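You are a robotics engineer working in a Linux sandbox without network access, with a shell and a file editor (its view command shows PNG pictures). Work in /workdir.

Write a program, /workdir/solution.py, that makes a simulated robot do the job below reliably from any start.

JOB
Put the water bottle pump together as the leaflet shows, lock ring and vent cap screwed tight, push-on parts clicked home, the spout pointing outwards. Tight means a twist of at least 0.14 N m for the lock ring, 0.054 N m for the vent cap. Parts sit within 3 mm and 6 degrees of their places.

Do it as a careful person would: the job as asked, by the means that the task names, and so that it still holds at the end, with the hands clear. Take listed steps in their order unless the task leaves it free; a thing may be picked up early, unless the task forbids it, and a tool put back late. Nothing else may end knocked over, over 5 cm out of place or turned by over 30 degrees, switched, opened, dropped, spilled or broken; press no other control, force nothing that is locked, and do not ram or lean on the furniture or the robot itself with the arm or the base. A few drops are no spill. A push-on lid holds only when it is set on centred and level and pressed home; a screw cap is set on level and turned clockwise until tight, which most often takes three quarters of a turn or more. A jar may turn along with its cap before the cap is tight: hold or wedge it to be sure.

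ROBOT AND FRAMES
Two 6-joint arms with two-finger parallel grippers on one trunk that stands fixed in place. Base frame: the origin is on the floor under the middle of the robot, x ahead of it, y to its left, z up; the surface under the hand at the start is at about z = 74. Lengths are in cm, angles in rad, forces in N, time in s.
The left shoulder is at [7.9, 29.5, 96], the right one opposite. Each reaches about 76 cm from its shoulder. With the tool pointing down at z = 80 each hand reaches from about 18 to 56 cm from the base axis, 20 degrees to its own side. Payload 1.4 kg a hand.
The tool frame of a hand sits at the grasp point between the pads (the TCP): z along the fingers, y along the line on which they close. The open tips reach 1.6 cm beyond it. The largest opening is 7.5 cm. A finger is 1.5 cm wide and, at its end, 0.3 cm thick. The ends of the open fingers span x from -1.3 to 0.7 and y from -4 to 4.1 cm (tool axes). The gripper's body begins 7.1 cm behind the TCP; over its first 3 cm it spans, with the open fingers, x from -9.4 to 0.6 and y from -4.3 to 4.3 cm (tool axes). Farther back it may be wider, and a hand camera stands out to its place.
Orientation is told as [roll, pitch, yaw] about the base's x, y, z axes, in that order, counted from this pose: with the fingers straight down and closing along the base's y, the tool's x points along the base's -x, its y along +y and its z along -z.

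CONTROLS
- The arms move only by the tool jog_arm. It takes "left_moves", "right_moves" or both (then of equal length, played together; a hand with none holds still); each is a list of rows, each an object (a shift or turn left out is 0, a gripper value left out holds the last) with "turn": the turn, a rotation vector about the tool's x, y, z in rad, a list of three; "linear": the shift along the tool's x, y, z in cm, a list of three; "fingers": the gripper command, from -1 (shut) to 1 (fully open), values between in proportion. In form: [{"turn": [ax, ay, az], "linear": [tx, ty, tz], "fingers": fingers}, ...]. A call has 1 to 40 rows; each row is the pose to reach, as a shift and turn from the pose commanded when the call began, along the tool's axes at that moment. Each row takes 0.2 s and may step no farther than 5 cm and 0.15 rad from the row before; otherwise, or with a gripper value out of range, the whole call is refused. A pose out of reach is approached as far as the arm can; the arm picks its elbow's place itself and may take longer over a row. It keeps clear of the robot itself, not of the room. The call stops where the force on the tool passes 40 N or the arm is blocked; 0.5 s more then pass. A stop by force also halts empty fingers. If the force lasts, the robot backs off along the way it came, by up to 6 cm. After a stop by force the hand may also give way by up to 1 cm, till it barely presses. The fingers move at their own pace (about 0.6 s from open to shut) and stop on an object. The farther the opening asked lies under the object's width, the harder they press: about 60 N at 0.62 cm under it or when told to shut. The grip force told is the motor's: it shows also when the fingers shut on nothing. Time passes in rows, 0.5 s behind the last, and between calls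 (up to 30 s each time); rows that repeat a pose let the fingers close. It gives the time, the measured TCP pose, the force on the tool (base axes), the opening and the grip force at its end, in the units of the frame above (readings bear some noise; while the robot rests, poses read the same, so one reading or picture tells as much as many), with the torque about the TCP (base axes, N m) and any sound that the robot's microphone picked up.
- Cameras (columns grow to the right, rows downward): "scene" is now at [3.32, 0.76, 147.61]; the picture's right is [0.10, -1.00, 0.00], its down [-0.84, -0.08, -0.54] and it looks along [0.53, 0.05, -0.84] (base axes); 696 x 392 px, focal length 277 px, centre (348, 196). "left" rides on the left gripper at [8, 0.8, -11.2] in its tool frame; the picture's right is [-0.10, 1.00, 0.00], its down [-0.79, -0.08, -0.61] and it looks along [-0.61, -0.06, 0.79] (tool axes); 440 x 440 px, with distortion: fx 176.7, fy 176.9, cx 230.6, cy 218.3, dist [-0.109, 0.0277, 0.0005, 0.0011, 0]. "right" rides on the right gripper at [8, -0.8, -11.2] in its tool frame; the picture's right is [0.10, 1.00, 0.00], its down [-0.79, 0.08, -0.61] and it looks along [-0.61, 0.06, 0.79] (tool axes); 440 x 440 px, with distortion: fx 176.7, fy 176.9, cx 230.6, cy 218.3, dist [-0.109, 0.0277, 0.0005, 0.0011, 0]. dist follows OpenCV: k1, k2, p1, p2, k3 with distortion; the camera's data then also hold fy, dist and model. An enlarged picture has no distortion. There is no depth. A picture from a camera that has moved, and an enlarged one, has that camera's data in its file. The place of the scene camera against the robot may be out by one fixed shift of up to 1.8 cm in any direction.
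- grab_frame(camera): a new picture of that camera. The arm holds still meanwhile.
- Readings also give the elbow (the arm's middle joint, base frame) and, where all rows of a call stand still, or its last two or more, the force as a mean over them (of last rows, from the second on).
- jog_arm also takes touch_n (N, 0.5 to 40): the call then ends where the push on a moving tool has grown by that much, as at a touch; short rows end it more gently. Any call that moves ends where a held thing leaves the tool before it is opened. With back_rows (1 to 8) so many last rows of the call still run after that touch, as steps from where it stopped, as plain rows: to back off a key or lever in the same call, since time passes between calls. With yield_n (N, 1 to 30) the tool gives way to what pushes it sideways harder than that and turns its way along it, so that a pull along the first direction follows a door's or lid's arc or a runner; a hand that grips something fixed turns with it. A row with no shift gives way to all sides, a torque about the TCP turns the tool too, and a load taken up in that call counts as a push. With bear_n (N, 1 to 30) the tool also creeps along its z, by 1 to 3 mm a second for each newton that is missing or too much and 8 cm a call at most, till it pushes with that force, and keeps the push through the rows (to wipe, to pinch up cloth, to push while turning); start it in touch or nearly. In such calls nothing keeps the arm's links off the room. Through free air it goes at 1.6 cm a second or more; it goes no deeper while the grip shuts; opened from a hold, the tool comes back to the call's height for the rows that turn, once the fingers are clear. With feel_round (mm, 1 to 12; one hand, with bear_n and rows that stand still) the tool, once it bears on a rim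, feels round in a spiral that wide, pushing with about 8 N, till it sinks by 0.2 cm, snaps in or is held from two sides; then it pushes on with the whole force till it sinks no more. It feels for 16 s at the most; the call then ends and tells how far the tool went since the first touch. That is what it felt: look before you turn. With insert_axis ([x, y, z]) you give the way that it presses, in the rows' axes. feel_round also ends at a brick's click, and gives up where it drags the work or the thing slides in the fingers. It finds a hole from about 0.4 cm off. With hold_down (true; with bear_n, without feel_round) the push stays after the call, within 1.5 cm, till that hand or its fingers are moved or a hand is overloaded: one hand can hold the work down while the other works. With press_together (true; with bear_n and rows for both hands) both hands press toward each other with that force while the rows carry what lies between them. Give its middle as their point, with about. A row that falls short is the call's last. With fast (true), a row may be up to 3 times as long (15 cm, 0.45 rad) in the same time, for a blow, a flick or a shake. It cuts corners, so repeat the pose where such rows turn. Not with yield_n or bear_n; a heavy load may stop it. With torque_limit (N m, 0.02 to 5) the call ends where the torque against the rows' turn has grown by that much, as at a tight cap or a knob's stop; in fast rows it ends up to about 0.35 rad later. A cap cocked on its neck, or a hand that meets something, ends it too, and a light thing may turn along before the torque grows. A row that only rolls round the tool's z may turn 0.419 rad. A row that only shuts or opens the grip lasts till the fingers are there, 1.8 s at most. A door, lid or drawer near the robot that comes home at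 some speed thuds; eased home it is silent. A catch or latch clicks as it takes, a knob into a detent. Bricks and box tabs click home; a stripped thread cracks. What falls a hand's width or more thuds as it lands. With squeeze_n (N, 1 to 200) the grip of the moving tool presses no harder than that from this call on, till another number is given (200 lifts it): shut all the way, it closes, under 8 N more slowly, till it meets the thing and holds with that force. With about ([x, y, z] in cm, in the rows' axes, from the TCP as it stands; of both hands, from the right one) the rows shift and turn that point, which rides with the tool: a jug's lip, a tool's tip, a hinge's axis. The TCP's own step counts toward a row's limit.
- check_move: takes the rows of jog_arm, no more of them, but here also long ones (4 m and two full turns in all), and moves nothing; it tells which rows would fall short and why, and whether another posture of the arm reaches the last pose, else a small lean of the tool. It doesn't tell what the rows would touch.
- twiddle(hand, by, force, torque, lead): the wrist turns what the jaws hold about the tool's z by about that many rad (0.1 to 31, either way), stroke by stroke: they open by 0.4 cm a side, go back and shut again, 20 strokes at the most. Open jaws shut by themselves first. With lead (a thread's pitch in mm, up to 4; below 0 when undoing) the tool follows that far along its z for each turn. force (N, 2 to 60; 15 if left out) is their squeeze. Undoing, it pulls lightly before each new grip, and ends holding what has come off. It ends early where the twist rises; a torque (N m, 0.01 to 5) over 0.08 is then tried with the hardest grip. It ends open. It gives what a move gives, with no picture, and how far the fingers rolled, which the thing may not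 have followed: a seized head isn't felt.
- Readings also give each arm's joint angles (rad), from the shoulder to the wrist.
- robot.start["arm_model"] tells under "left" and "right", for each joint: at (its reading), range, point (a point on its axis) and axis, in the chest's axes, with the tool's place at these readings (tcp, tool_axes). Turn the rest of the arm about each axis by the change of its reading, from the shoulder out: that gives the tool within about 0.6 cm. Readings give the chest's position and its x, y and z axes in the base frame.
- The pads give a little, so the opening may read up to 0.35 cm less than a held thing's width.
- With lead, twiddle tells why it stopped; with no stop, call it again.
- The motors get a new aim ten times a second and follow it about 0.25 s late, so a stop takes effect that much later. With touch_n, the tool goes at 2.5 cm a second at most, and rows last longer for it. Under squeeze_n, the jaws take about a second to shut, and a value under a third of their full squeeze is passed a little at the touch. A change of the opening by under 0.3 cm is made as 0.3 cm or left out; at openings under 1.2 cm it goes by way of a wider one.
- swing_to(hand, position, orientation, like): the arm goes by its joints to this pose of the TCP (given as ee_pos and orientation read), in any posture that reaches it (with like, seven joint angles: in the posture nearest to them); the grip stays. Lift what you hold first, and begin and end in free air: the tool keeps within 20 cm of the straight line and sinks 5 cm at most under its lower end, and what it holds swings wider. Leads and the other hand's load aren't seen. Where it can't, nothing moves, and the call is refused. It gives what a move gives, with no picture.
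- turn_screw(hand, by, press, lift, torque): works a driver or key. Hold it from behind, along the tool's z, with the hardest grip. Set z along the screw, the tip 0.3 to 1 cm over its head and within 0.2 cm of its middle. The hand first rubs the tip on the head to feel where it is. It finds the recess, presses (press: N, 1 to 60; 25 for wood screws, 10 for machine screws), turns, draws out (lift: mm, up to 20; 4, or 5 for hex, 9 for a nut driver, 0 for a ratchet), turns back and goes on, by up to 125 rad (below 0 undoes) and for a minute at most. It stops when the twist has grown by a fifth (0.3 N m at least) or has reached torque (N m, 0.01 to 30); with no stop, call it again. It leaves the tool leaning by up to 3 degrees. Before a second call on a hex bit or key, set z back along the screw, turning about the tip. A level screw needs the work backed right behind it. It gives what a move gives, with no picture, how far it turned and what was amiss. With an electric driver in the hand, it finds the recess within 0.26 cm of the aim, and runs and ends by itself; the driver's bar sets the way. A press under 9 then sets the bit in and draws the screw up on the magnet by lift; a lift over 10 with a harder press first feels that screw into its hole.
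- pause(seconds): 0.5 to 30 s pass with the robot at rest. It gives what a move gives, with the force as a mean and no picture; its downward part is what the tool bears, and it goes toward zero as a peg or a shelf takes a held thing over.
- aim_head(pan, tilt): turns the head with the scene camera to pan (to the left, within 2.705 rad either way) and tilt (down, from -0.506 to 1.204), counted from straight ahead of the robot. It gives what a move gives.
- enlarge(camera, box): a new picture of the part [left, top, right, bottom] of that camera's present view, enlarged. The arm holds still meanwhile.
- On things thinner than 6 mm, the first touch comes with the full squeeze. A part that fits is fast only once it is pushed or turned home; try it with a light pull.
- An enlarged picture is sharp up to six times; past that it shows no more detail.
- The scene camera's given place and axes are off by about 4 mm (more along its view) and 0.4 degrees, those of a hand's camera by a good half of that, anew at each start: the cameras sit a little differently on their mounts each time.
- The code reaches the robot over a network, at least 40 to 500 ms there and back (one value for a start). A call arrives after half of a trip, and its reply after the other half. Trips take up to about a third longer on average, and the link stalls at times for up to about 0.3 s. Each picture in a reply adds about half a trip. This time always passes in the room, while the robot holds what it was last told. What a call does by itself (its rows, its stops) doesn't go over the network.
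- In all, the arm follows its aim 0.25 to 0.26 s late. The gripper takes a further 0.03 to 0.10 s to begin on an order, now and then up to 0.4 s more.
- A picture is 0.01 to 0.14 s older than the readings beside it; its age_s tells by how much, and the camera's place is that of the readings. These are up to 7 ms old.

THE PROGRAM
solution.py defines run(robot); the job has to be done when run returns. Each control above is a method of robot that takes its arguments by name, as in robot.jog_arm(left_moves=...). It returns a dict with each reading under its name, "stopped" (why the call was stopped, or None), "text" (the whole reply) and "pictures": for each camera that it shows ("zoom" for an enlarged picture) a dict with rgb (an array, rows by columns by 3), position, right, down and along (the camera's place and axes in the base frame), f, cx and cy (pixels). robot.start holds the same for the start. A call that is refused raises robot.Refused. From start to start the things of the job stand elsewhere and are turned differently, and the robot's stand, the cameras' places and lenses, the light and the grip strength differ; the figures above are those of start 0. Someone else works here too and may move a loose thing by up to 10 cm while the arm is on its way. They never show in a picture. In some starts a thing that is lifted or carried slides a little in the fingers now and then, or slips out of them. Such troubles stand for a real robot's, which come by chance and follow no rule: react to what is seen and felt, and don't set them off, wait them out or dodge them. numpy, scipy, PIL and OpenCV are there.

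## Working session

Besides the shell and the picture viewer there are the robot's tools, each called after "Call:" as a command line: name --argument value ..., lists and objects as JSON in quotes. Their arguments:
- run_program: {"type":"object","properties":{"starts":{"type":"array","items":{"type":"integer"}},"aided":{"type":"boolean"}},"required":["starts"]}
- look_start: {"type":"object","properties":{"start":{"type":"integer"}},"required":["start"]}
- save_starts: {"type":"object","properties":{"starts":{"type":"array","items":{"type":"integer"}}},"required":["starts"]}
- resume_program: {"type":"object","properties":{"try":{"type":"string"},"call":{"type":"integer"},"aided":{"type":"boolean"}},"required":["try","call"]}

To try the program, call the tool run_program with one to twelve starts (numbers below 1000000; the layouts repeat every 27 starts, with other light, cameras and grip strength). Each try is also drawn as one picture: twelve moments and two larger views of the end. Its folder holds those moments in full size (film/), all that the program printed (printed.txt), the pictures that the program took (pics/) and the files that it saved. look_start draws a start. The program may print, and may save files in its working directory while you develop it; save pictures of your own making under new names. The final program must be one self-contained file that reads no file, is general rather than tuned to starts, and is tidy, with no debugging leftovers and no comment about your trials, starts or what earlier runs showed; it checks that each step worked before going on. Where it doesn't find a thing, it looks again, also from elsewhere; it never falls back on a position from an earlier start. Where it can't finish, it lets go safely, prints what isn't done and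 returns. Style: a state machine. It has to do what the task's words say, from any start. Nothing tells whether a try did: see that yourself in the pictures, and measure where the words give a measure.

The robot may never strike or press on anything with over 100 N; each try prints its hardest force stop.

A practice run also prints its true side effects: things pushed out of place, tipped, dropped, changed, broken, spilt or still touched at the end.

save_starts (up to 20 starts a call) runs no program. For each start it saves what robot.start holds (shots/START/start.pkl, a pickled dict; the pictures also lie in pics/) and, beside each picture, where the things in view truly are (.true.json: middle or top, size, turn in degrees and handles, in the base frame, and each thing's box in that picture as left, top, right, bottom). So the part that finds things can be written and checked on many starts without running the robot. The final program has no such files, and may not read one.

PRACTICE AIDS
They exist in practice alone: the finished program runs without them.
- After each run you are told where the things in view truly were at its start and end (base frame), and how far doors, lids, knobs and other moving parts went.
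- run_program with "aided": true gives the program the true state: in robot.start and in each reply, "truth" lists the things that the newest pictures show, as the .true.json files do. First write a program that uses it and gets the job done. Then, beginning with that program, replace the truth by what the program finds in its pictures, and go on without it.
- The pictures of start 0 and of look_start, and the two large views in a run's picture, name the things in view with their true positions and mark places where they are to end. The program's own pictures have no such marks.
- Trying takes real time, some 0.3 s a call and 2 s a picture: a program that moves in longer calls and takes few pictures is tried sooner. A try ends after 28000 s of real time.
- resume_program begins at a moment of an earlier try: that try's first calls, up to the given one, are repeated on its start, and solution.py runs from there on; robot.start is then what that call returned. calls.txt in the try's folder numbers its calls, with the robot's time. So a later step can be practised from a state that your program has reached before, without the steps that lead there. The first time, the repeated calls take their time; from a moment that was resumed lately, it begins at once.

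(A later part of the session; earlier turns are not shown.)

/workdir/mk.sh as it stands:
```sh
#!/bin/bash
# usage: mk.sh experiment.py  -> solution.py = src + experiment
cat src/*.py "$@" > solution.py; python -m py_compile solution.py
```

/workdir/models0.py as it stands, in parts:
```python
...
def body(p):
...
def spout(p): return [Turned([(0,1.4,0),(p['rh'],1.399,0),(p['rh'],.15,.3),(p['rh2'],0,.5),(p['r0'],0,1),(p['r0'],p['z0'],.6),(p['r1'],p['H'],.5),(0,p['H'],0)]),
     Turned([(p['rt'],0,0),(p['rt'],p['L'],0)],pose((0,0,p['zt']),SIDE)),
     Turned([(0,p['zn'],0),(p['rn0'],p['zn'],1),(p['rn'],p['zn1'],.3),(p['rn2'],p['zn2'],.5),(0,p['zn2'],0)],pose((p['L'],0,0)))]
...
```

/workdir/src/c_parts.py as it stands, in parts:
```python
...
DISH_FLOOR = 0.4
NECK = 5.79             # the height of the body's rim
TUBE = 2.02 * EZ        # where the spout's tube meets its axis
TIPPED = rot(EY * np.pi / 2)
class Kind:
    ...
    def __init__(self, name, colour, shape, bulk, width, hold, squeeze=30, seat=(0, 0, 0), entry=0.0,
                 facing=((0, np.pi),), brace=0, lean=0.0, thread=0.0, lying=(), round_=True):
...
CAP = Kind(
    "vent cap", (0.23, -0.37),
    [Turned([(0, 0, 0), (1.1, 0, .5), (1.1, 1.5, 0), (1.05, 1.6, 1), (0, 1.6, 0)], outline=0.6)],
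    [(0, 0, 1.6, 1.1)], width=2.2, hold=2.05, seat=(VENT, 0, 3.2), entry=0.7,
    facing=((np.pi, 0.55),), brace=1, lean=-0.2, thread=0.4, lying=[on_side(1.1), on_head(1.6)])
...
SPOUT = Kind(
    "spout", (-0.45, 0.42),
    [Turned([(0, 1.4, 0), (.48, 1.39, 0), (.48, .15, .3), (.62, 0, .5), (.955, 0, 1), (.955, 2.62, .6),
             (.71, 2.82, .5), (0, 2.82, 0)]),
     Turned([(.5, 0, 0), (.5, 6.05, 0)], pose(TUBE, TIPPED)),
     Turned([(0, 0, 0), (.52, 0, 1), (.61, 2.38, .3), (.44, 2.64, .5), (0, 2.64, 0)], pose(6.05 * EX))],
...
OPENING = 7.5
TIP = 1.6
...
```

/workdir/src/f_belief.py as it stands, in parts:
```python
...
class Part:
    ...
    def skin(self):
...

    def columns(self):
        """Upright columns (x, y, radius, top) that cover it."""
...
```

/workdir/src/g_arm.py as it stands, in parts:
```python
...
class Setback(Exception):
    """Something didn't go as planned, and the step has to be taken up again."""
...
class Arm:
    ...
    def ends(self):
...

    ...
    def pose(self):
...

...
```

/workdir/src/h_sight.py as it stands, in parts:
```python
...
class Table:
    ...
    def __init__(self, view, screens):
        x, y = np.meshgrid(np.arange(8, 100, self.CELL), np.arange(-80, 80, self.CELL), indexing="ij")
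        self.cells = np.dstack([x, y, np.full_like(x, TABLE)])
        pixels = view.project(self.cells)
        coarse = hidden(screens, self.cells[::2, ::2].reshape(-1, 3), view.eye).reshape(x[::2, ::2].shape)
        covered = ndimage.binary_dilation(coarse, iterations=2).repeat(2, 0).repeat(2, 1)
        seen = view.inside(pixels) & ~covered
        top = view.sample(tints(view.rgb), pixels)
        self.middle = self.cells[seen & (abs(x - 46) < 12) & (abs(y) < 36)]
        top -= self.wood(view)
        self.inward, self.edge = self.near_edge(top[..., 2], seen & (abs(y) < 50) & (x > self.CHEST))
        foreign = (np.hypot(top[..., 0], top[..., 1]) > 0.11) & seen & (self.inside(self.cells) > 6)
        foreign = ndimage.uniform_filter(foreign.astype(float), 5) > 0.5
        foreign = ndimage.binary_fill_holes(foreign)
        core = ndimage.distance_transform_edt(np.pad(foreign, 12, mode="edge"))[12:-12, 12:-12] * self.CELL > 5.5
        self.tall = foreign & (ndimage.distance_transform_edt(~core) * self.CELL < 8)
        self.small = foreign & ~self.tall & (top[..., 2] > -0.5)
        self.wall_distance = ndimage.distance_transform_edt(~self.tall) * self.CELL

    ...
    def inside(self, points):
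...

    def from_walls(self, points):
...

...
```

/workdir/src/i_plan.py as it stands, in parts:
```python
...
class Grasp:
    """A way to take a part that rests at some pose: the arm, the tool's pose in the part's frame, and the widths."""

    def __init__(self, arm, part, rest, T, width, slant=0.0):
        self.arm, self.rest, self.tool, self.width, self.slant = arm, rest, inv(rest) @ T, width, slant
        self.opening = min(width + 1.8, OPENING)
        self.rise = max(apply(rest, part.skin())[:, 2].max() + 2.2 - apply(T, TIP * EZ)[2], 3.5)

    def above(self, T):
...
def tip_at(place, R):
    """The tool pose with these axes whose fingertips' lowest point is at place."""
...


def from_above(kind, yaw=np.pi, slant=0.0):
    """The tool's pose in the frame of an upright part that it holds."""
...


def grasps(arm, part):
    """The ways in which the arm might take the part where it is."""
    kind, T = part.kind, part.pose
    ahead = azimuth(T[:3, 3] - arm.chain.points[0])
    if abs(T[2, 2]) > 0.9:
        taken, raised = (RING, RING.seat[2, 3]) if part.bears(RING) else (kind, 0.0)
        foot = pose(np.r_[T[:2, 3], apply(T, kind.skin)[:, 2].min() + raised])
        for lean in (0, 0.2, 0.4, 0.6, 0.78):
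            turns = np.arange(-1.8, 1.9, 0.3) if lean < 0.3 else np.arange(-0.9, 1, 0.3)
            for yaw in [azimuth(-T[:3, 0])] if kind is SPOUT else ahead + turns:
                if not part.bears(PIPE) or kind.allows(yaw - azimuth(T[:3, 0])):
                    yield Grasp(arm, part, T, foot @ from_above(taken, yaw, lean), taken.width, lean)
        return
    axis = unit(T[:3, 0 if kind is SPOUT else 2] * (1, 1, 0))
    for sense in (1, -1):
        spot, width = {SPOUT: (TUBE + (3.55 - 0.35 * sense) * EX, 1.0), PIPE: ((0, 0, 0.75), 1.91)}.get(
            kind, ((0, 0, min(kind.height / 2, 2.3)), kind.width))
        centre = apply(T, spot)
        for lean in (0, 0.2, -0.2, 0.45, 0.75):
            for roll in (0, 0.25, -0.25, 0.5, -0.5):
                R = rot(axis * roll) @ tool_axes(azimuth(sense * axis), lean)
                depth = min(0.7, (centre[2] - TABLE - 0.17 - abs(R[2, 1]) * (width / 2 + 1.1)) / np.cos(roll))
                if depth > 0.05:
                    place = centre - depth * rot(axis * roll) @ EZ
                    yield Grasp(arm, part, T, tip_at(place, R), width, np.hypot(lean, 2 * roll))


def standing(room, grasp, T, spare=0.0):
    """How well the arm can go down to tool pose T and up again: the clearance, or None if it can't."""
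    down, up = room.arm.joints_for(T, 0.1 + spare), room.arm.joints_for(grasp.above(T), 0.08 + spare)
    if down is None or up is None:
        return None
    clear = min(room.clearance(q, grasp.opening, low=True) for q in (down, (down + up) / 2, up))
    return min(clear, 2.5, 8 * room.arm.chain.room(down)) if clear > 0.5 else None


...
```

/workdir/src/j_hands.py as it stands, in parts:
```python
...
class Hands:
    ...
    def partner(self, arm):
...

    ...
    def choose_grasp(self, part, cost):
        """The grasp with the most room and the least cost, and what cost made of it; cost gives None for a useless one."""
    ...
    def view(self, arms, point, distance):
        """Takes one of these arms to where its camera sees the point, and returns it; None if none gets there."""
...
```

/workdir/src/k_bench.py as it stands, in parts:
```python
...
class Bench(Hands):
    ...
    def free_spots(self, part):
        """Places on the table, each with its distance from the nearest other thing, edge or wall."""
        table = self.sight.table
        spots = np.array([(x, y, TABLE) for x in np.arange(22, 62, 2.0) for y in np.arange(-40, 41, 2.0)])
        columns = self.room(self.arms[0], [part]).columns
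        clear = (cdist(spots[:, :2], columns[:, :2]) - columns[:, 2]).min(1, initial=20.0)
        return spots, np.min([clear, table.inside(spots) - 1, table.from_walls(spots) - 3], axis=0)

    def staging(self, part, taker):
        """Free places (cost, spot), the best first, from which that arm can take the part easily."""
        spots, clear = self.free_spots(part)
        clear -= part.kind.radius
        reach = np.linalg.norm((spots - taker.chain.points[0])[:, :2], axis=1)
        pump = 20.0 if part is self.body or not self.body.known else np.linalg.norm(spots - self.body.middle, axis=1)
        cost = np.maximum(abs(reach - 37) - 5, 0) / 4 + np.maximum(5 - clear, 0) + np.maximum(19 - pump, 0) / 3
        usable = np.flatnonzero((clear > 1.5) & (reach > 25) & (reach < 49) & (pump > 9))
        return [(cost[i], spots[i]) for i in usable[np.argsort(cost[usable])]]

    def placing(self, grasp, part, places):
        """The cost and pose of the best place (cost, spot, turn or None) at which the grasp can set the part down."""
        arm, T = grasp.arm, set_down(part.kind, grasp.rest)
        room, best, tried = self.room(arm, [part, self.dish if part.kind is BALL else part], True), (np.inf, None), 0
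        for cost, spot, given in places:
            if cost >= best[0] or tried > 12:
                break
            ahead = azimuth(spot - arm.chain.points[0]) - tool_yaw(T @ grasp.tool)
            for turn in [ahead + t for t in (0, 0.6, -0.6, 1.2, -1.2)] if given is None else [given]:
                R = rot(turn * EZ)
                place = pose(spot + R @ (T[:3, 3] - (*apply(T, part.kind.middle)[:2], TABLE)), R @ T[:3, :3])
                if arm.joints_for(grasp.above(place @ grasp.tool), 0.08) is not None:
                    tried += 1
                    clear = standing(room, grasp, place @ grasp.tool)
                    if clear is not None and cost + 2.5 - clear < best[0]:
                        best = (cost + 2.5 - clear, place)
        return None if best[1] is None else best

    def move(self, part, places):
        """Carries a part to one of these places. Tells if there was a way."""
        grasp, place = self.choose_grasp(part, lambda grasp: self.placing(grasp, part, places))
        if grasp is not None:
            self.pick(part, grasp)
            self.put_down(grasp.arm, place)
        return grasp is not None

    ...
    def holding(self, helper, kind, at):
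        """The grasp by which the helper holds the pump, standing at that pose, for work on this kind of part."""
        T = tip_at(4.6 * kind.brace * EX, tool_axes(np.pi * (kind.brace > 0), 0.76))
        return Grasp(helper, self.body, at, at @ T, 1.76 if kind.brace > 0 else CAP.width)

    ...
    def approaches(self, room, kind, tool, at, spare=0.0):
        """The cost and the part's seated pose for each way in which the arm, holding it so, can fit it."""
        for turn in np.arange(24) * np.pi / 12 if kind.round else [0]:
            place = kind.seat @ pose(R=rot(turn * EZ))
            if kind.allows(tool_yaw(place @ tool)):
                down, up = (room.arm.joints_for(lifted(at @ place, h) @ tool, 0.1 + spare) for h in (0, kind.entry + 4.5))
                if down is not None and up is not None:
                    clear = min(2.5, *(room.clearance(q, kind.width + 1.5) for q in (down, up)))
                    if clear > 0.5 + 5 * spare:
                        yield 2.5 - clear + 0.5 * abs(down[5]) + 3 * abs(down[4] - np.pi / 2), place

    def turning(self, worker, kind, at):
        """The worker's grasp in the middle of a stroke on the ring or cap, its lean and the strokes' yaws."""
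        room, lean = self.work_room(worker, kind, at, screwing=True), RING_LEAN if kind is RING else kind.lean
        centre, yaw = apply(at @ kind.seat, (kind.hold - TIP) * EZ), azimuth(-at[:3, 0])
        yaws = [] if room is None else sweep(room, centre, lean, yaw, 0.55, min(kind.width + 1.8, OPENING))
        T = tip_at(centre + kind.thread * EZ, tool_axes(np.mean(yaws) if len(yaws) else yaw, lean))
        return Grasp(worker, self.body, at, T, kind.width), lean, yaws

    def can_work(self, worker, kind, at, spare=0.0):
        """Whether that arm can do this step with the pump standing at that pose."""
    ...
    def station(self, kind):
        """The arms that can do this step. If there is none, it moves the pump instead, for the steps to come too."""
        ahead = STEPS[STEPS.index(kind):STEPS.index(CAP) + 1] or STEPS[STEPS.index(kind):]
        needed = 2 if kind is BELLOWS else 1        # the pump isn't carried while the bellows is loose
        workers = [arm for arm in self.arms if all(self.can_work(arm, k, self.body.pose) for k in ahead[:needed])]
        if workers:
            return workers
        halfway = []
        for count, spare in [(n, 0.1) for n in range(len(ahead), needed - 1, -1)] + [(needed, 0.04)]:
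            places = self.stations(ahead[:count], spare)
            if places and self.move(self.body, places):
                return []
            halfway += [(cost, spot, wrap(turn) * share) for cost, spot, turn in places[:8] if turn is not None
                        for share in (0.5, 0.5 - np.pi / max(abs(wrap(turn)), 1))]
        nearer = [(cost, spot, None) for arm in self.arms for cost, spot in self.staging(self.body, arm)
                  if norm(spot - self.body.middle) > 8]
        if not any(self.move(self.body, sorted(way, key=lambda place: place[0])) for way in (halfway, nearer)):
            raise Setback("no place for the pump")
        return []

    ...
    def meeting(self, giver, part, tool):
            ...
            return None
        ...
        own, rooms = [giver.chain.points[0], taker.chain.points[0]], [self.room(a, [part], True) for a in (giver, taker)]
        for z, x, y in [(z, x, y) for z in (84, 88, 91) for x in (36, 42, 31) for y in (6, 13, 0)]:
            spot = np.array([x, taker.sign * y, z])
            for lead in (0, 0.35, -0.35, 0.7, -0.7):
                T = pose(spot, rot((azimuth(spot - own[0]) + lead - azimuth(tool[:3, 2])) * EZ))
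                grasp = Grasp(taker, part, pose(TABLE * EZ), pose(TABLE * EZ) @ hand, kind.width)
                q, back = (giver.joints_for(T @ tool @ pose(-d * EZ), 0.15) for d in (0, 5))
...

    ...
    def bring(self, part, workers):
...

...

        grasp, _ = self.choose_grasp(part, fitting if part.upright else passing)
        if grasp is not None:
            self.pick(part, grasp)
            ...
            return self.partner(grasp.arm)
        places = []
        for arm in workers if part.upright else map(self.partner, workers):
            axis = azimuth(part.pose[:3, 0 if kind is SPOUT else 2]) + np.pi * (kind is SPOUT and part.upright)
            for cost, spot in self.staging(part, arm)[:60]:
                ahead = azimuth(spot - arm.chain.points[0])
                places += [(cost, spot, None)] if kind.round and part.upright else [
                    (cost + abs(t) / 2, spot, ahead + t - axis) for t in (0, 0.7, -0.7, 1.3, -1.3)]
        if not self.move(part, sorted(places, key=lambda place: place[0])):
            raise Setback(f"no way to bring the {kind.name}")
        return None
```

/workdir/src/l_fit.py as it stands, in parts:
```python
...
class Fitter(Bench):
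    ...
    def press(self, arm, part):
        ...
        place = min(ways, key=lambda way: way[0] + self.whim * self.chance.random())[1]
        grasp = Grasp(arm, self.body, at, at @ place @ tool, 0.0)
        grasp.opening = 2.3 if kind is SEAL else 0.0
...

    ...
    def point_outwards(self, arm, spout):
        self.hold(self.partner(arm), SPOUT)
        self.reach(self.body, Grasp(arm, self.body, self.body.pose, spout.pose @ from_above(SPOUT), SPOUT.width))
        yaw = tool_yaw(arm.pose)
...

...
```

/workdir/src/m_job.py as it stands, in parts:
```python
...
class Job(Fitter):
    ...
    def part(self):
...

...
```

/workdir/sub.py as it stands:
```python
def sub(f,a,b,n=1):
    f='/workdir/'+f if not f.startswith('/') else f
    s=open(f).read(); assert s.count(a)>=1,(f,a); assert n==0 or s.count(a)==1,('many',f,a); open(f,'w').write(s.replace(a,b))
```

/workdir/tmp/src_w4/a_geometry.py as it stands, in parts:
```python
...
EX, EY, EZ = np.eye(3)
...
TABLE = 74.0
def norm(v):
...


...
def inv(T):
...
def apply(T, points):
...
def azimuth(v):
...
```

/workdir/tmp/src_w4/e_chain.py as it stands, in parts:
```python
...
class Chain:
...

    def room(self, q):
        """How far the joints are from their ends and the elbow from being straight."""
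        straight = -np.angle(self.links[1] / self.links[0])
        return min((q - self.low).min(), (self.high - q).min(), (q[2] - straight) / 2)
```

```bash
cd /workdir && cat > tmp/p1.py <<'EOF'
from sub import sub
sub('src/h_sight.py','''        seen = view.inside(pixels) & ~covered
''','''        seen = view.inside(pixels) & ~covered & ((x > self.CHEST) | (abs(y) > 48))
''')
sub('src/h_sight.py','''seen & (abs(y) < 50) & (x > self.CHEST))''','''seen & (abs(y) < 48))''')
sub('src/h_sight.py','''        self.tall = foreign & (ndimage.distance_transform_edt(~core) * self.CELL < 8)
''','''        self.tall = ndimage.binary_propagation(core, mask=foreign & (ndimage.distance_transform_edt(~core) * self.CELL < 8))
''')
sub('src/k_bench.py','''            for cost, spot in self.staging(part, arm)[:60]:
                ahead = azimuth(spot - arm.chain.points[0])
                places += [(cost, spot, None)] if kind.round and part.upright else [
                    (cost + abs(t) / 2, spot, ahead + t - axis) for t in (0, 0.7, -0.7, 1.3, -1.3)]
        if not self.move(part, sorted(places, key=lambda place: place[0])):
            raise Setback(f"no way to bring the {kind.name}")
        return None''','''            for cost, spot in self.staging(part, arm):
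                ahead = azimuth(spot - arm.chain.points[0])
                places += [(cost, spot, None)] if kind.round and part.upright else [
                    (cost + abs(t) / 2, spot, ahead + t - axis) for t in (0, 0.7, -0.7, 1.3, -1.3)]
        if not self.move(part, places) and not self.move(part, self.midway(part)):
            raise Setback(f"no way to bring the {kind.name}")
        return None''')
sub('src/k_bench.py','''        usable = np.flatnonzero((clear > 1.5) & (reach > 25) & (reach < 49) & (pump > 9))
        return [(cost[i], spots[i]) for i in usable[np.argsort(cost[usable])]]
''','''        usable = np.flatnonzero((clear > 1.5) & (reach > 25) & (reach < 49) & (pump > 9))
        return [(cost[i], spots[i]) for i in usable]

    def midway(self, part):
        """Other free places (cost, spot, no turn), the best being those that both arms get at."""
        spots, clear = self.free_spots(part)
        clear -= part.kind.radius
        reach = np.max([np.linalg.norm((spots - arm.chain.points[0])[:, :2], axis=1) for arm in self.arms], axis=0)
        cost = np.maximum(reach - 48, 0) / 4 + np.maximum(6 - clear, 0)
        usable = np.flatnonzero((clear > 1.5) & (np.linalg.norm((spots - part.middle)[:, :2], axis=1) > 6))
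        return [(cost[i], spots[i], None) for i in usable]
''')
sub('src/k_bench.py','''"""Free places (cost, spot), the best first, from which''','''"""Free places (cost, spot) from which''')
sub('src/k_bench.py','''        for cost, spot, given in places:
            if cost >= best[0] or tried > 12:
                break
''','''        for cost, spot, given in sorted(places, key=lambda place: place[0]):
            if cost >= best[0] or tried > (12 if best[1] is not None else 150):
                break
            if norm(spot - arm.chain.points[0]) > 72:
                continue
''')
sub('src/k_bench.py','''        nearer = [(cost, spot, None) for arm in self.arms for cost, spot in self.staging(self.body, arm)
                  if norm(spot - self.body.middle) > 8]
        if not any(self.move(self.body, sorted(way, key=lambda place: place[0])) for way in (halfway, nearer)):
''','''        if not self.move(self.body, halfway) and not self.move(self.body, self.midway(self.body)):
''')
sub('src/k_bench.py','''        for z, x, y in [(z, x, y) for z in (84, 88, 91) for x in (36, 42, 31) for y in (6, 13, 0)]:
            spot = np.array([x, taker.sign * y, z])
            for lead in (0, 0.35, -0.35, 0.7, -0.7):
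''','''        for z, x, y in [(z, x, y) for z in (84, 88, 91) for x in (36, 42, 31, 47, 26) for y in (6, 13, 0, 19, -6, -12)]:
            spot = np.array([x, taker.sign * y, z])
            for lead in (0, 0.35, -0.35, 0.7, -0.7):
''')
EOF
PYTHONPATH=. python tmp/p1.py; cat > ps.sh <<'EOF'
#!/bin/bash
# usage: ps.sh seed
export OMP_NUM_THREADS=1 OPENBLAS_NUM_THREADS=1
timeout 560 python plansim.py $1 0 1 2 3 4 5 6 7 8 9 > tmp/ps_a$1.txt 2>&1 &
timeout 560 python plansim.py $1 10 11 12 13 14 15 16 17 18 19 > tmp/ps_b$1.txt 2>&1; wait
cat tmp/ps_a$1.txt tmp/ps_b$1.txt | grep -v '^ *$' | uniq | cut -c1-520
EOF
chmod +x ps.sh; ./ps.sh 0
```

```text
0 body(49,1) 16s DONE: seal:L(0.8) ->(38,32,-98) seal:L(0.2) | ball:L(0.2) | cage:L | body:L ->(40,8,-131) bellows:L | ring:L(0.6) ->(38,28,154) ring:L span0.9 | cap:R ->(32,-10,179) cap:L span1.1 | body:L ->(36,14,72) pipe:R(0.2) pipe:L | spout:R(0.7) spout:L | top:R ->(34,-4,5) top:L |
1 body(45,-16) 14s DONE: seal:L(0.6) ->(36,2,80) seal:R | ball:L(0.6) | cage:R | bellows:L ->(38,6,-43) bellows:R | ring:L(0.4) ->(36,2,87) ring:R span0.6 | body:R ->(42,-18,109) cap:R(0.4) ->(38,-38,97) cap:R span1.1 | body:R ->(40,-16,-70) pipe:L(0.2) ->(37,31,-176) pipe:L(0.2) pipe:R | spout:L(0.5) spout:R | top:R(0.4) ->(40,-36,68) top:R |
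2 body(59,0) 14s DONE: body:R(0.6) ->(40,-6,133) seal:L | ball:L | cage:L | bellows:R(0.8) ->(42,-36,15) bellows:R | ring:L(0.8) ->(50,-14,-39) ring:R span0.8 | cap:R span1.1 | body:R ->(42,-3,-43) pipe:R(0.7) ->(45,13,-160) pipe:L(0.2) pipe:R | spout:L(0.5) spout:R | top:R |
3 body(57,-11) 13s DONE: body:R(0.4) ->(38,-6,131) seal:L | ball:L | cage:L | bellows:R | ring:R(0.8) ->(38,-40,-91) ring:R span0.9 | cap:R span1.1 | body:R ->(40,4,44) pipe:R(0.5) pipe:L | spout:R(0.2) spout:L | top:L(0.8) ->(38,24,18) top:L |
4 body(49,1) 19s DONE: seal:L | ball:L(0.2) | body:L(0.4) ->(37,-4,133) cage:L | bellows:L(0.6) ->(50,-10,25) bellows:R | ring:L(0.6) ->(50,-10,-78) ring:R span0.9 | cap:R span1.1 | body:R ->(38,-4,-46) pipe:L ->(39,27,-105) pipe:L(0.2) pipe:R | spout:R(0.2) ->(42,4,-33) spout:L(0.5) spout:R | top:R(0.6) ->(40,-34,103) top:R |
5 body(42,-12) 23s DONE: seal:L ->(36,-4,-39) seal:R | ball:R(0.8) | cage:R(0.8) ->(38,-34,18) cage:R | body:R ->(40,-14,127) bellows:R(0.8) ->(46,-32,34) bellows:R | body:R ->(40,-12,128) ring:L(0.8) ->(50,-18,-120) ring:R span0.9 | cap:L(0.2) ->(34,8,88) cap:R span1.1 | body:R ->(40,-12,-51) pipe:L(0.2) ->(37,18,160) pipe:L(0.2) pipe:R | spout:L(0.5) spout:R | top:R |
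6 body(52,-11) 17s DONE: seal:L(0.6) ->(38,-10,139) seal:R(0.2) | ball:L(0.8) | cage:L ->(36,-8,140) cage:R(0.2) | body:R ->(39,-11,128) bellows:R(0.8) ->(40,-40,-66) bellows:R | ring:R(0.8) ->(40,-40,-145) ring:R span0.9 | cap:L ->(36,8,141) cap:R span1.1 | body:R ->(40,-12,-51) pipe:L(0.9) ->(37,13,152) pipe:L(0.2) pipe:R | spout:R(0.8) ->(40,15,-68) spout:L(0.7) spout:R | top:R |
7 body(39,2) 15s DONE: seal:L | ball:L | cage:L(0.8) ->(42,-20,-30) cage:R | body:L ->(38,1,-134) bellows:L(0.6) ->(50,18,59) bellows:L | ring:L(0.6) ->(50,18,-33) ring:L span0.9 | cap:R(0.8) ->(48,16,42) cap:L span1.1 | body:L ->(40,4,45) pipe:R(0.5) pipe:L | spout:R(0.2) spout:L | top:L |
8 body(39,26) 16s FAIL: seal:L | ball:L | cage:L | body:L ->(40,6,-133) bellows:L | ring:L(0.6) ->(38,26,-103) ring:L span0.8 | cap:L span0.9 | body:L ->(44,10,63) pipe:L(0.7) ->(26,1,-80) pipe:R(0.9) ->(35,-19,-159) pipe:R(0.2) pipe:L | spout:R(0.2) spout:L | top:R ->(26,-6,138) top:R ->(26,-6,138) top:R ->(26,-6,138) top:R ->(26,-6,138) top:R ->(26,-6,138) top:R ->(26,-6,138) top:R ->(26,-6,138) top:R ->(26,-6,138) top:R ->(26,-6,138) top:R ->(26,-6,138) 
   !! Not done: press top
9 body(51,-16) 16s DONE: seal:R | ball:R | cage:L(0.6) ->(34,-8,52) cage:R | body:R ->(37,-10,128) bellows:R(0.2) | ring:R(0.8) ->(38,-40,93) ring:R span0.9 | cap:R span1.1 | body:R ->(42,-7,-46) pipe:L(0.5) ->(36,14,74) pipe:L(0.2) pipe:R | spout:R ->(36,12,-32) spout:L(0.7) spout:R | top:R |
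10 body(34,-12) 12s DONE: seal:L | ball:R(0.6) | cage:L(0.6) ->(32,10,-155) cage:R | body:R ->(38,-15,107) bellows:L ->(34,10,-53) bellows:R | ring:R span0.9 | cap:R span1.1 | body:R ->(38,-15,-72) pipe:L(0.5) ->(31,9,141) pipe:L(0.2) pipe:R | spout:L(0.5) spout:R | top:R |
11 body(34,-19) 14s DONE: seal:R | ball:R(0.6) | cage:L ->(36,0,-140) cage:R | body:R ->(40,-13,127) bellows:L ->(36,0,-156) bellows:R | body:R ->(36,-13,107) ring:R span0.8 | cap:R span1.0 | body:R ->(39,-12,-51) pipe:L(0.2) pipe:R | spout:L(0.5) spout:R | top:R |
12 body(37,-14) 12s DONE: seal:R(0.6) ->(38,-40,-41) seal:R | ball:R(0.8) | cage:L(0.4) ->(38,4,78) cage:R | body:R ->(40,6,-133) bellows:L(0.6) ->(40,36,-118) bellows:L | ring:L span0.8 | cap:L span1.1 | body:R ->(42,-8,-46) pipe:R ->(37,9,147) pipe:L(0.2) pipe:R | spout:R(0.9) ->(37,19,-59) spout:L(0.5) spout:R | top:R(0.4) ->(38,-40,55) top:R |
13 body(35,4) 1s FAIL: 
   !! fetch: no way to bring the seal ring
   !! Not done: seal ring, valve ball, valve cage, bellows, lock ring, vent cap, riser pipe, spout, press top
14 body(52,6) 18s DONE: body:R(0.6) ->(40,-22,88) seal:L ->(40,-2,97) seal:R | ball:R(0.8) | cage:R | bellows:L(0.8) ->(34,0,69) bellows:R | ring:R span0.8 | cap:R span0.9 | body:R ->(37,3,46) pipe:L(0.5) ->(38,-22,-123) pipe:R(0.2) pipe:L | spout:R ->(34,-20,96) spout:R(0.5) spout:L | top:L(0.6) ->(38,24,106) top:L |
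15 body(53,1) 16s DONE: body:R(0.6) ->(36,-14,107) seal:R | ball:R | cage:L(0.4) ->(48,-6,-123) cage:R | bellows:L(0.6) ->(50,-12,-177) bellows:R | ring:R(0.8) ->(40,-40,27) ring:R span0.8 | cap:R span1.0 | body:R ->(42,-12,-66) pipe:R(0.5) ->(43,15,158) pipe:L(0.2) pipe:R | spout:R(0.9) ->(39,17,-61) spout:L(0.5) spout:R | top:R(0.8) ->(40,-36,-109) top:R |
16 body(53,-15) 13s DONE: seal:R | ball:R(0.4) | cage:R | body:R ->(36,3,-131) bellows:L(0.2) | ring:L span0.9 | cap:L span1.1 | body:L ->(36,-3,-48) pipe:R(0.5) ->(37,15,154) pipe:L(0.2) pipe:R | spout:R(0.5) ->(36,13,-25) spout:L(0.5) spout:R | top:R |
17 body(46,30) 15s DONE: seal:L | ball:L | cage:R(0.6) ->(32,-4,-130) cage:L | body:L(0.4) ->(40,-6,133) bellows:R(0.6) ->(38,-32,-7) bellows:R | ring:R(0.6) ->(38,-34,165) ring:R span0.8 | cap:R span1.1 | body:R ->(42,-6,-45) pipe:L(0.5) pipe:R | spout:R(0.7) ->(45,13,-63) spout:L(0.5) spout:R | top:R |
18 body(55,5) 14s DONE: body:L(0.4) ->(38,4,-133) seal:L | ball:L | cage:L(0.8) ->(38,24,21) cage:L | bellows:L(0.8) ->(40,26,104) bellows:L | ring:L(0.8) ->(40,24,124) ring:L span0.9 | cap:L span1.1 | body:R ->(38,-10,-51) pipe:L(0.7) ->(37,24,169) pipe:L(0.2) pipe:R | spout:R(0.5) ->(44,6,-29) spout:L(0.5) spout:R | top:R |
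19 body(51,0) 14s DONE: body:L(0.4) ->(35,10,-109) seal:L | ball:L | cage:L | bellows:L | ring:L span0.8 | cap:R ->(34,-8,-36) cap:L span0.9 | body:L ->(36,5,50) pipe:R(0.2) pipe:L | spout:R(0.5) ->(33,-16,-52) spout:R(0.7) spout:L | top:L |
```

```bash
cd /workdir && cat > tmp/p1.py <<'EOF'
from sub import sub
sub('src/i_plan.py','''    def __init__(self, arm, part, rest, T, width, slant=0.0):
        self.arm, self.rest, self.tool, self.width, self.slant = arm, rest, inv(rest) @ T, width, slant
        self.opening = min(width + 1.8, OPENING)
        self.rise = max(apply(rest, part.skin())[:, 2].max() + 2.2 - apply(T, TIP * EZ)[2], 3.5)
''','''    def __init__(self, arm, rest, T, width, top, slant=0.0):
        self.arm, self.rest, self.tool, self.width, self.slant = arm, rest, inv(rest) @ T, width, slant
        self.opening = min(width + 1.8, OPENING)
        self.rise = max(top + 2.2 - apply(T, TIP * EZ)[2], 3.5)
''')
sub('src/i_plan.py','''def grasps(arm, part):
    """The ways in which the arm might take the part where it is."""
    kind, T = part.kind, part.pose
    ahead = azimuth(T[:3, 3] - arm.chain.points[0])
''','''def grasps(arm, part, T):
    """The ways in which the arm might take the part when it rests at pose T."""
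    kind, top = part.kind, apply(T, part.skin())[:, 2].max()
    ahead = azimuth(T[:3, 3] - arm.chain.points[0])
''')
sub('src/i_plan.py','Grasp(arm, part, T, foot @ from_above(taken, yaw, lean), taken.width, lean)','Grasp(arm, T, foot @ from_above(taken, yaw, lean), taken.width, top, lean)')
sub('src/i_plan.py','Grasp(arm, part, T, tip_at(place, R), width, np.hypot(lean, 2 * roll))','Grasp(arm, T, tip_at(place, R), width, top, np.hypot(lean, 2 * roll))')
sub('src/i_plan.py','''    return min(clear, 2.5, 8 * room.arm.chain.room(down)) if clear > 0.5 else None
''','''    if clear < 0.5 + 3 * min(spare, 0):
        return None
    return min(clear, 2.5, 8 * room.arm.chain.room(down), 4 * room.arm.chain.bend(down) - 0.8)
''')
sub('src/e_chain.py','''    def room(self, q):
        """How far the joints are from their ends and the elbow from being straight."""
        straight = -np.angle(self.links[1] / self.links[0])
        return min((q - self.low).min(), (self.high - q).min(), (q[2] - straight) / 2)
''','''    def bend(self, q):
        """How far the elbow is from being straight; a nearly straight arm can't be set finely."""
        return q[2] + np.angle(self.links[1] / self.links[0])

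    def room(self, q):
        """How far the joints are from their ends."""
        return min((q - self.low).min(), (self.high - q).min(), self.bend(q) / 2)
''')
sub('src/j_hands.py','grasps(arm, part):','grasps(arm, part, part.pose):')
sub('src/k_bench.py','Grasp(helper, self.body, at, at @ T, 1.76 if kind.brace > 0 else CAP.width)','Grasp(helper, at, at @ T, 1.76 if kind.brace > 0 else CAP.width, TABLE + 6.5)')
sub('src/k_bench.py','Grasp(worker, self.body, at, T, kind.width), lean, yaws','Grasp(worker, at, T, kind.width, TABLE + PUMP_TOP), lean, yaws')
sub('src/k_bench.py','Grasp(taker, part, pose(TABLE * EZ), pose(TABLE * EZ) @ hand, kind.width)','Grasp(taker, pose(TABLE * EZ), pose(TABLE * EZ) @ hand, kind.width, TABLE + kind.height)')
sub('src/c_parts.py','''NECK = 5.79             # the height of the body's rim
''','''NECK, PUMP_TOP = 5.79, 12.0     # the heights of the body's rim and of the bellows' stem
''')
sub('src/l_fit.py','Grasp(arm, self.body, at, at @ place @ tool, 0.0)','Grasp(arm, at, at @ place @ tool, 0.0, self.body.columns()[:, 3].max())')
sub('src/l_fit.py','Grasp(arm, self.body, self.body.pose, spout.pose @ from_above(SPOUT), SPOUT.width)','Grasp(arm, self.body.pose, spout.pose @ from_above(SPOUT), SPOUT.width, TABLE + PUMP_TOP)')
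sub('src/k_bench.py','''                if down is not None and up is not None:
                    clear = min(2.5,''','''                if down is not None and up is not None and room.arm.chain.bend(down) > 0.5 + 2 * spare:
                    clear = min(2.5,''')
sub('src/k_bench.py','''        workers = [arm for arm in self.arms if all(self.can_work(arm, k, self.body.pose) for k in ahead[:needed])]
''','''        workers = [arm for arm in self.arms
                   if all(self.can_work(arm, ahead[i], self.body.pose, 0.03 * i) for i in range(needed))]
''')
sub('src/k_bench.py','''    def placing(self, grasp, part, places):
        """The cost and pose of the best place (cost, spot, turn or None) at which the grasp can set the part down."""
''','''    def placing(self, grasp, part, places, useful=None):
        """The cost and pose of the best place (cost, spot, turn or None) at which the grasp can set the part down."""
''')
sub('src/k_bench.py','''                    if clear is not None and cost + 2.5 - clear < best[0]:
''','''                    if clear is not None and cost + 2.5 - clear < best[0] and (useful is None or useful(place)):
''')
sub('src/k_bench.py','''    def move(self, part, places):
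        """Carries a part to one of these places. Tells if there was a way."""
        grasp, place = self.choose_grasp(part, lambda grasp: self.placing(grasp, part, places))
''','''    def move(self, part, places, useful=None):
        """Carries a part to one of these places. Tells if there was a way."""
        grasp, place = self.choose_grasp(part, lambda grasp: self.placing(grasp, part, places, useful))
''')
sub('src/k_bench.py','''        grasp, _ = self.choose_grasp(part, fitting if part.upright else passing)
        if grasp is not None:''','''        cost, takers = (fitting, workers) if part.upright else (passing, [self.partner(arm) for arm in workers])
        grasp, _ = self.choose_grasp(part, cost)
        if grasp is not None:''')
sub('src/k_bench.py','''        places = []
        for arm in workers if part.upright else map(self.partner, workers):
            axis = azimuth(part.pose[:3, 0 if kind is SPOUT else 2]) + np.pi * (kind is SPOUT and part.upright)
            for cost, spot in self.staging(part, arm):
                ahead = azimuth(spot - arm.chain.points[0])
                places += [(cost, spot, None)] if kind.round and part.upright else [
                    (cost + abs(t) / 2, spot, ahead + t - axis) for t in (0, 0.7, -0.7, 1.3, -1.3)]
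        if not self.move(part, places) and not self.move(part, self.midway(part)):
            raise Setback(f"no way to bring the {kind.name}")
        return None''','''        self.bring_nearer(part, takers, cost)
        return None

    def bring_nearer(self, part, takers, cost):
        """Moves the part to where one of these arms finds a grasp that has a cost; failing that, between the arms."""
        kind, places, tested = part.kind, [], {}
        rooms = [self.room(arm, [part], alone=True) for arm in takers]
        plain = kind.round and part.upright

        def useful(T):
            key = (*T[:2, 3].round(), *(() if plain else T[:2, :3].round(1).flat))
            if key not in tested:
                tested[key] = any((standing(room, grasp, T @ grasp.tool, 0.05) or 0) > 1.2 and cost(grasp) is not None
                                  for room in rooms for grasp in grasps(room.arm, part, T))
            return tested[key]

        axis = azimuth(part.pose[:3, 0 if kind is SPOUT else 2]) + np.pi * (kind is SPOUT and part.upright)
        for arm in takers:
            for effort, spot in self.staging(part, arm):
                ahead = azimuth(spot - arm.chain.points[0])
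                places += [(effort, spot, None)] if plain else [
                    (effort + abs(t) / 2, spot, ahead + t - axis) for t in (0, 0.7, -0.7, 1.3, -1.3)]
        if not self.move(part, places, useful) and not self.move(part, self.midway(part)):
            raise Setback(f"no way to bring the {kind.name}")''')
sub('src/k_bench.py','''        return spots, np.min([clear, table.inside(spots) - 1, table.from_walls(spots) - 3], axis=0)
''','''        return spots, np.min([clear, table.inside(spots) - 1, table.from_walls(spots) - 3, 44 - abs(spots[:, 1])], axis=0)
''')
EOF
PYTHONPATH=. python tmp/p1.py; ./ps.sh 0
```

```text
0 body(49,1) 19s DONE: seal:L(0.8) ->(38,32,-98) seal:L(0.2) | ball:L(0.2) | cage:L | body:L(0.4) ->(40,8,-131) bellows:L | ring:L(0.8) ->(38,28,-153) ring:L span0.9 | cap:R ->(32,-10,-146) cap:L span1.1 | body:L ->(36,13,72) pipe:R(0.2) pipe:L | spout:R(0.7) spout:L | top:R ->(34,-4,23) top:L |
1 body(45,-16) 18s DONE: seal:L(0.6) ->(36,2,80) seal:R | ball:L(0.6) | cage:R | bellows:L ->(38,6,-43) bellows:R | ring:L(0.6) ->(36,2,87) ring:R span0.6 | body:R ->(42,-18,109) cap:R(0.6) ->(46,-36,120) cap:R span1.1 | body:R ->(40,-16,-70) pipe:L(0.2) ->(37,31,-176) pipe:L(0.2) pipe:R | spout:L(0.5) spout:R | top:R(0.6) ->(40,-36,68) top:R |
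2 body(59,0) 23s DONE: body:R(0.8) ->(40,-6,133) seal:L | ball:L | cage:L | bellows:R(0.8) ->(42,-34,18) bellows:R | ring:L(0.8) ->(50,-14,-39) ring:R span0.8 | cap:R span1.1 | body:R ->(42,-4,-43) pipe:R(0.7) ->(45,13,-160) pipe:L(0.2) pipe:R | spout:L(0.5) spout:R | top:R |
3 body(57,-11) 13s DONE: body:R(0.6) ->(40,-8,131) seal:L | ball:L | cage:L | bellows:R(0.2) | ring:R(0.8) ->(38,-34,-46) ring:R span0.9 | cap:R span1.1 | body:R ->(40,3,44) pipe:R(0.5) pipe:L | spout:R(0.2) spout:L | top:L(0.8) ->(38,24,53) top:L |
4 body(49,1) 20s DONE: seal:L | ball:L | body:L(0.4) ->(37,-4,133) cage:L | bellows:L(0.6) ->(50,-10,25) bellows:R | ring:L(0.6) ->(50,-10,-78) ring:R span0.9 | cap:R span1.1 | body:R ->(38,-4,-46) pipe:L ->(39,27,-105) pipe:L(0.2) pipe:R | spout:R(0.2) ->(42,4,-33) spout:L(0.5) spout:R | top:R(0.8) ->(40,-34,103) top:R |
5 body(42,-12) 21s DONE: seal:L ->(36,-4,-91) seal:R | ball:R(0.8) | cage:R(0.8) ->(38,-34,18) cage:R | body:R ->(40,-12,128) bellows:R(0.8) ->(40,-32,33) bellows:R | ring:L(0.8) ->(50,-18,-120) ring:R span0.9 | cap:L(0.4) ->(34,6,51) cap:R span1.1 | body:R ->(40,-12,-51) pipe:L(0.2) ->(37,18,160) pipe:L(0.2) pipe:R | spout:L(0.5) spout:R | top:R |
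6 body(52,-11) 22s DONE: seal:L(0.6) ->(38,-10,139) seal:R(0.2) | ball:L(0.8) | cage:L ->(36,-8,174) cage:R(0.2) | body:R ->(39,-11,128) bellows:R(0.8) ->(44,-34,-55) bellows:R | ring:R(0.8) ->(40,-34,-135) ring:R span0.9 | cap:L ->(36,8,141) cap:R span1.1 | body:R ->(40,-12,-51) pipe:L(0.9) ->(37,13,152) pipe:L(0.2) pipe:R | spout:R(0.8) ->(40,15,-68) spout:L(0.7) spout:R | top:R |
7 body(39,2) 17s DONE: seal:L | ball:L(0.4) | cage:L(0.8) ->(42,-20,-30) cage:R | body:L ->(38,1,-134) bellows:L(0.8) ->(50,18,76) bellows:L | ring:L(0.8) ->(50,18,-33) ring:L span0.9 | cap:R(0.8) ->(48,16,42) cap:L span1.1 | body:L ->(40,4,45) pipe:R(0.5) pipe:L | spout:R(0.2) spout:L | top:L |
8 body(39,26) 32s DONE: seal:L | ball:L | cage:L | body:L ->(40,6,-133) bellows:L | ring:L(0.6) ->(38,26,-103) ring:L span0.8 | cap:L span0.9 | body:L ->(44,10,63) pipe:L(0.7) ->(28,0,-126) pipe:R(0.5) pipe:L | spout:R(0.2) spout:L | top:R ->(28,-2,140) top:L |
9 body(51,-16) 40s DONE: seal:R | ball:R | cage:L(0.6) ->(34,-8,52) cage:R | body:R ->(37,-10,128) bellows:R | ring:R(0.8) ->(38,-34,155) ring:R span0.9 | cap:R span1.1 | body:R ->(42,-7,-46) pipe:L(0.5) ->(36,14,74) pipe:L(0.2) pipe:R | spout:R ->(34,14,-30) spout:L(0.7) spout:R | top:R |
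10 body(34,-12) 12s DONE: seal:L | ball:R(0.6) | cage:L(0.6) ->(32,10,-155) cage:R | body:R ->(38,-15,107) bellows:L ->(36,8,-54) bellows:R | ring:R span0.9 | cap:R span1.1 | body:R ->(38,-15,-72) pipe:L(0.7) ->(31,9,141) pipe:L(0.2) pipe:R | spout:L(0.5) spout:R | top:R |
11 body(34,-19) 12s DONE: seal:R | ball:R(0.6) | cage:L ->(36,0,-140) cage:R | body:R ->(36,-13,107) bellows:L ->(36,0,-156) bellows:R | ring:R span0.8 | cap:R span1.0 | body:R ->(40,-12,-51) pipe:L(0.2) pipe:R | spout:L(0.5) spout:R | top:R |
12 body(37,-14) 25s DONE: seal:R(0.6) ->(38,-36,-34) seal:R | ball:R(0.8) | cage:L(0.4) ->(38,4,78) cage:R | body:R ->(40,6,-133) bellows:L(0.6) ->(40,34,-121) bellows:L | ring:L span0.8 | cap:L span1.1 | body:R ->(42,-8,-46) pipe:R(0.5) ->(37,11,149) pipe:L(0.2) pipe:R | spout:R(0.9) ->(37,19,-59) spout:L(0.5) spout:R | top:R(0.4) ->(38,-36,62) top:R |
13 body(35,4) 1s FAIL: 
   !! fetch: no way to bring the seal ring
   !! Not done: seal ring, valve ball, valve cage, bellows, lock ring, vent cap, riser pipe, spout, press top
14 body(52,6) 38s DONE: body:R(0.8) ->(40,-22,88) seal:L ->(40,-2,97) seal:R | ball:R(0.8) | cage:R | bellows:L(0.8) ->(34,0,69) bellows:R | ring:R span0.8 | cap:R span0.9 | body:R ->(37,4,46) pipe:L(0.5) ->(38,-22,-123) pipe:R(0.2) pipe:L | spout:R ->(34,-20,96) spout:R(0.5) spout:L | top:L(0.6) ->(38,24,106) top:L |
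15 body(53,1) 29s DONE: body:R(0.8) ->(36,-14,107) seal:R | ball:R | cage:L(0.8) ->(52,-14,-160) cage:R | bellows:L(0.6) ->(50,-10,-176) bellows:R | ring:R(0.8) ->(40,-36,33) ring:R span0.8 | cap:R span1.0 | body:R ->(42,-12,-66) pipe:R(0.5) ->(39,13,-163) pipe:L(0.2) pipe:R | spout:R(0.9) ->(39,17,-61) spout:L(0.5) spout:R | top:R(0.8) ->(40,-32,-102) top:R |
16 body(53,-15) 18s DONE: seal:R | ball:R(0.4) | cage:R | body:R ->(36,3,-131) bellows:L | ring:L span0.9 | cap:L span1.1 | body:L ->(36,-4,-48) pipe:R(0.5) ->(35,15,153) pipe:L(0.2) pipe:R | spout:R(0.5) ->(36,13,-25) spout:L(0.5) spout:R | top:R |
17 body(46,30) 21s DONE: seal:L | ball:L | cage:R(0.8) ->(32,-4,-147) cage:L | body:L(0.4) ->(40,-6,133) bellows:R(0.8) ->(38,-32,26) bellows:R | ring:R(0.8) ->(38,-34,130) ring:R span0.8 | cap:R span1.1 | body:R ->(42,-6,-45) pipe:L(0.5) pipe:R | spout:R(0.7) ->(43,12,-66) spout:L(0.5) spout:R | top:R |
18 body(55,5) 23s DONE: body:L(0.4) ->(38,4,-133) seal:L | ball:L | cage:L(0.8) ->(38,24,21) cage:L | bellows:L(0.8) ->(40,26,104) bellows:L | ring:L(0.8) ->(40,24,124) ring:L span0.9 | cap:L span1.1 | body:R ->(38,-10,-51) pipe:L(0.7) ->(37,24,169) pipe:L(0.2) pipe:R | spout:R(0.7) ->(44,6,-29) spout:L(0.5) spout:R | top:R |
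19 body(51,0) 26s DONE: body:L(0.4) ->(35,10,-109) seal:L | ball:L | cage:L | bellows:L | ring:L span0.8 | cap:R ->(34,-8,-36) cap:L span0.9 | body:L ->(36,5,50) pipe:R(0.2) pipe:L | spout:R(0.5) ->(36,-29,-78) spout:R(0.7) spout:L | top:L |
```

```bash
cd /workdir && python - <<'EOF'
from sub import sub
sub('src/i_plan.py','4 * room.arm.chain.bend(down) - 0.8)','6 * room.arm.chain.bend(down) - 1.1)')
EOF
./mk.sh exp/dev.py
```

```text
(no output)
```

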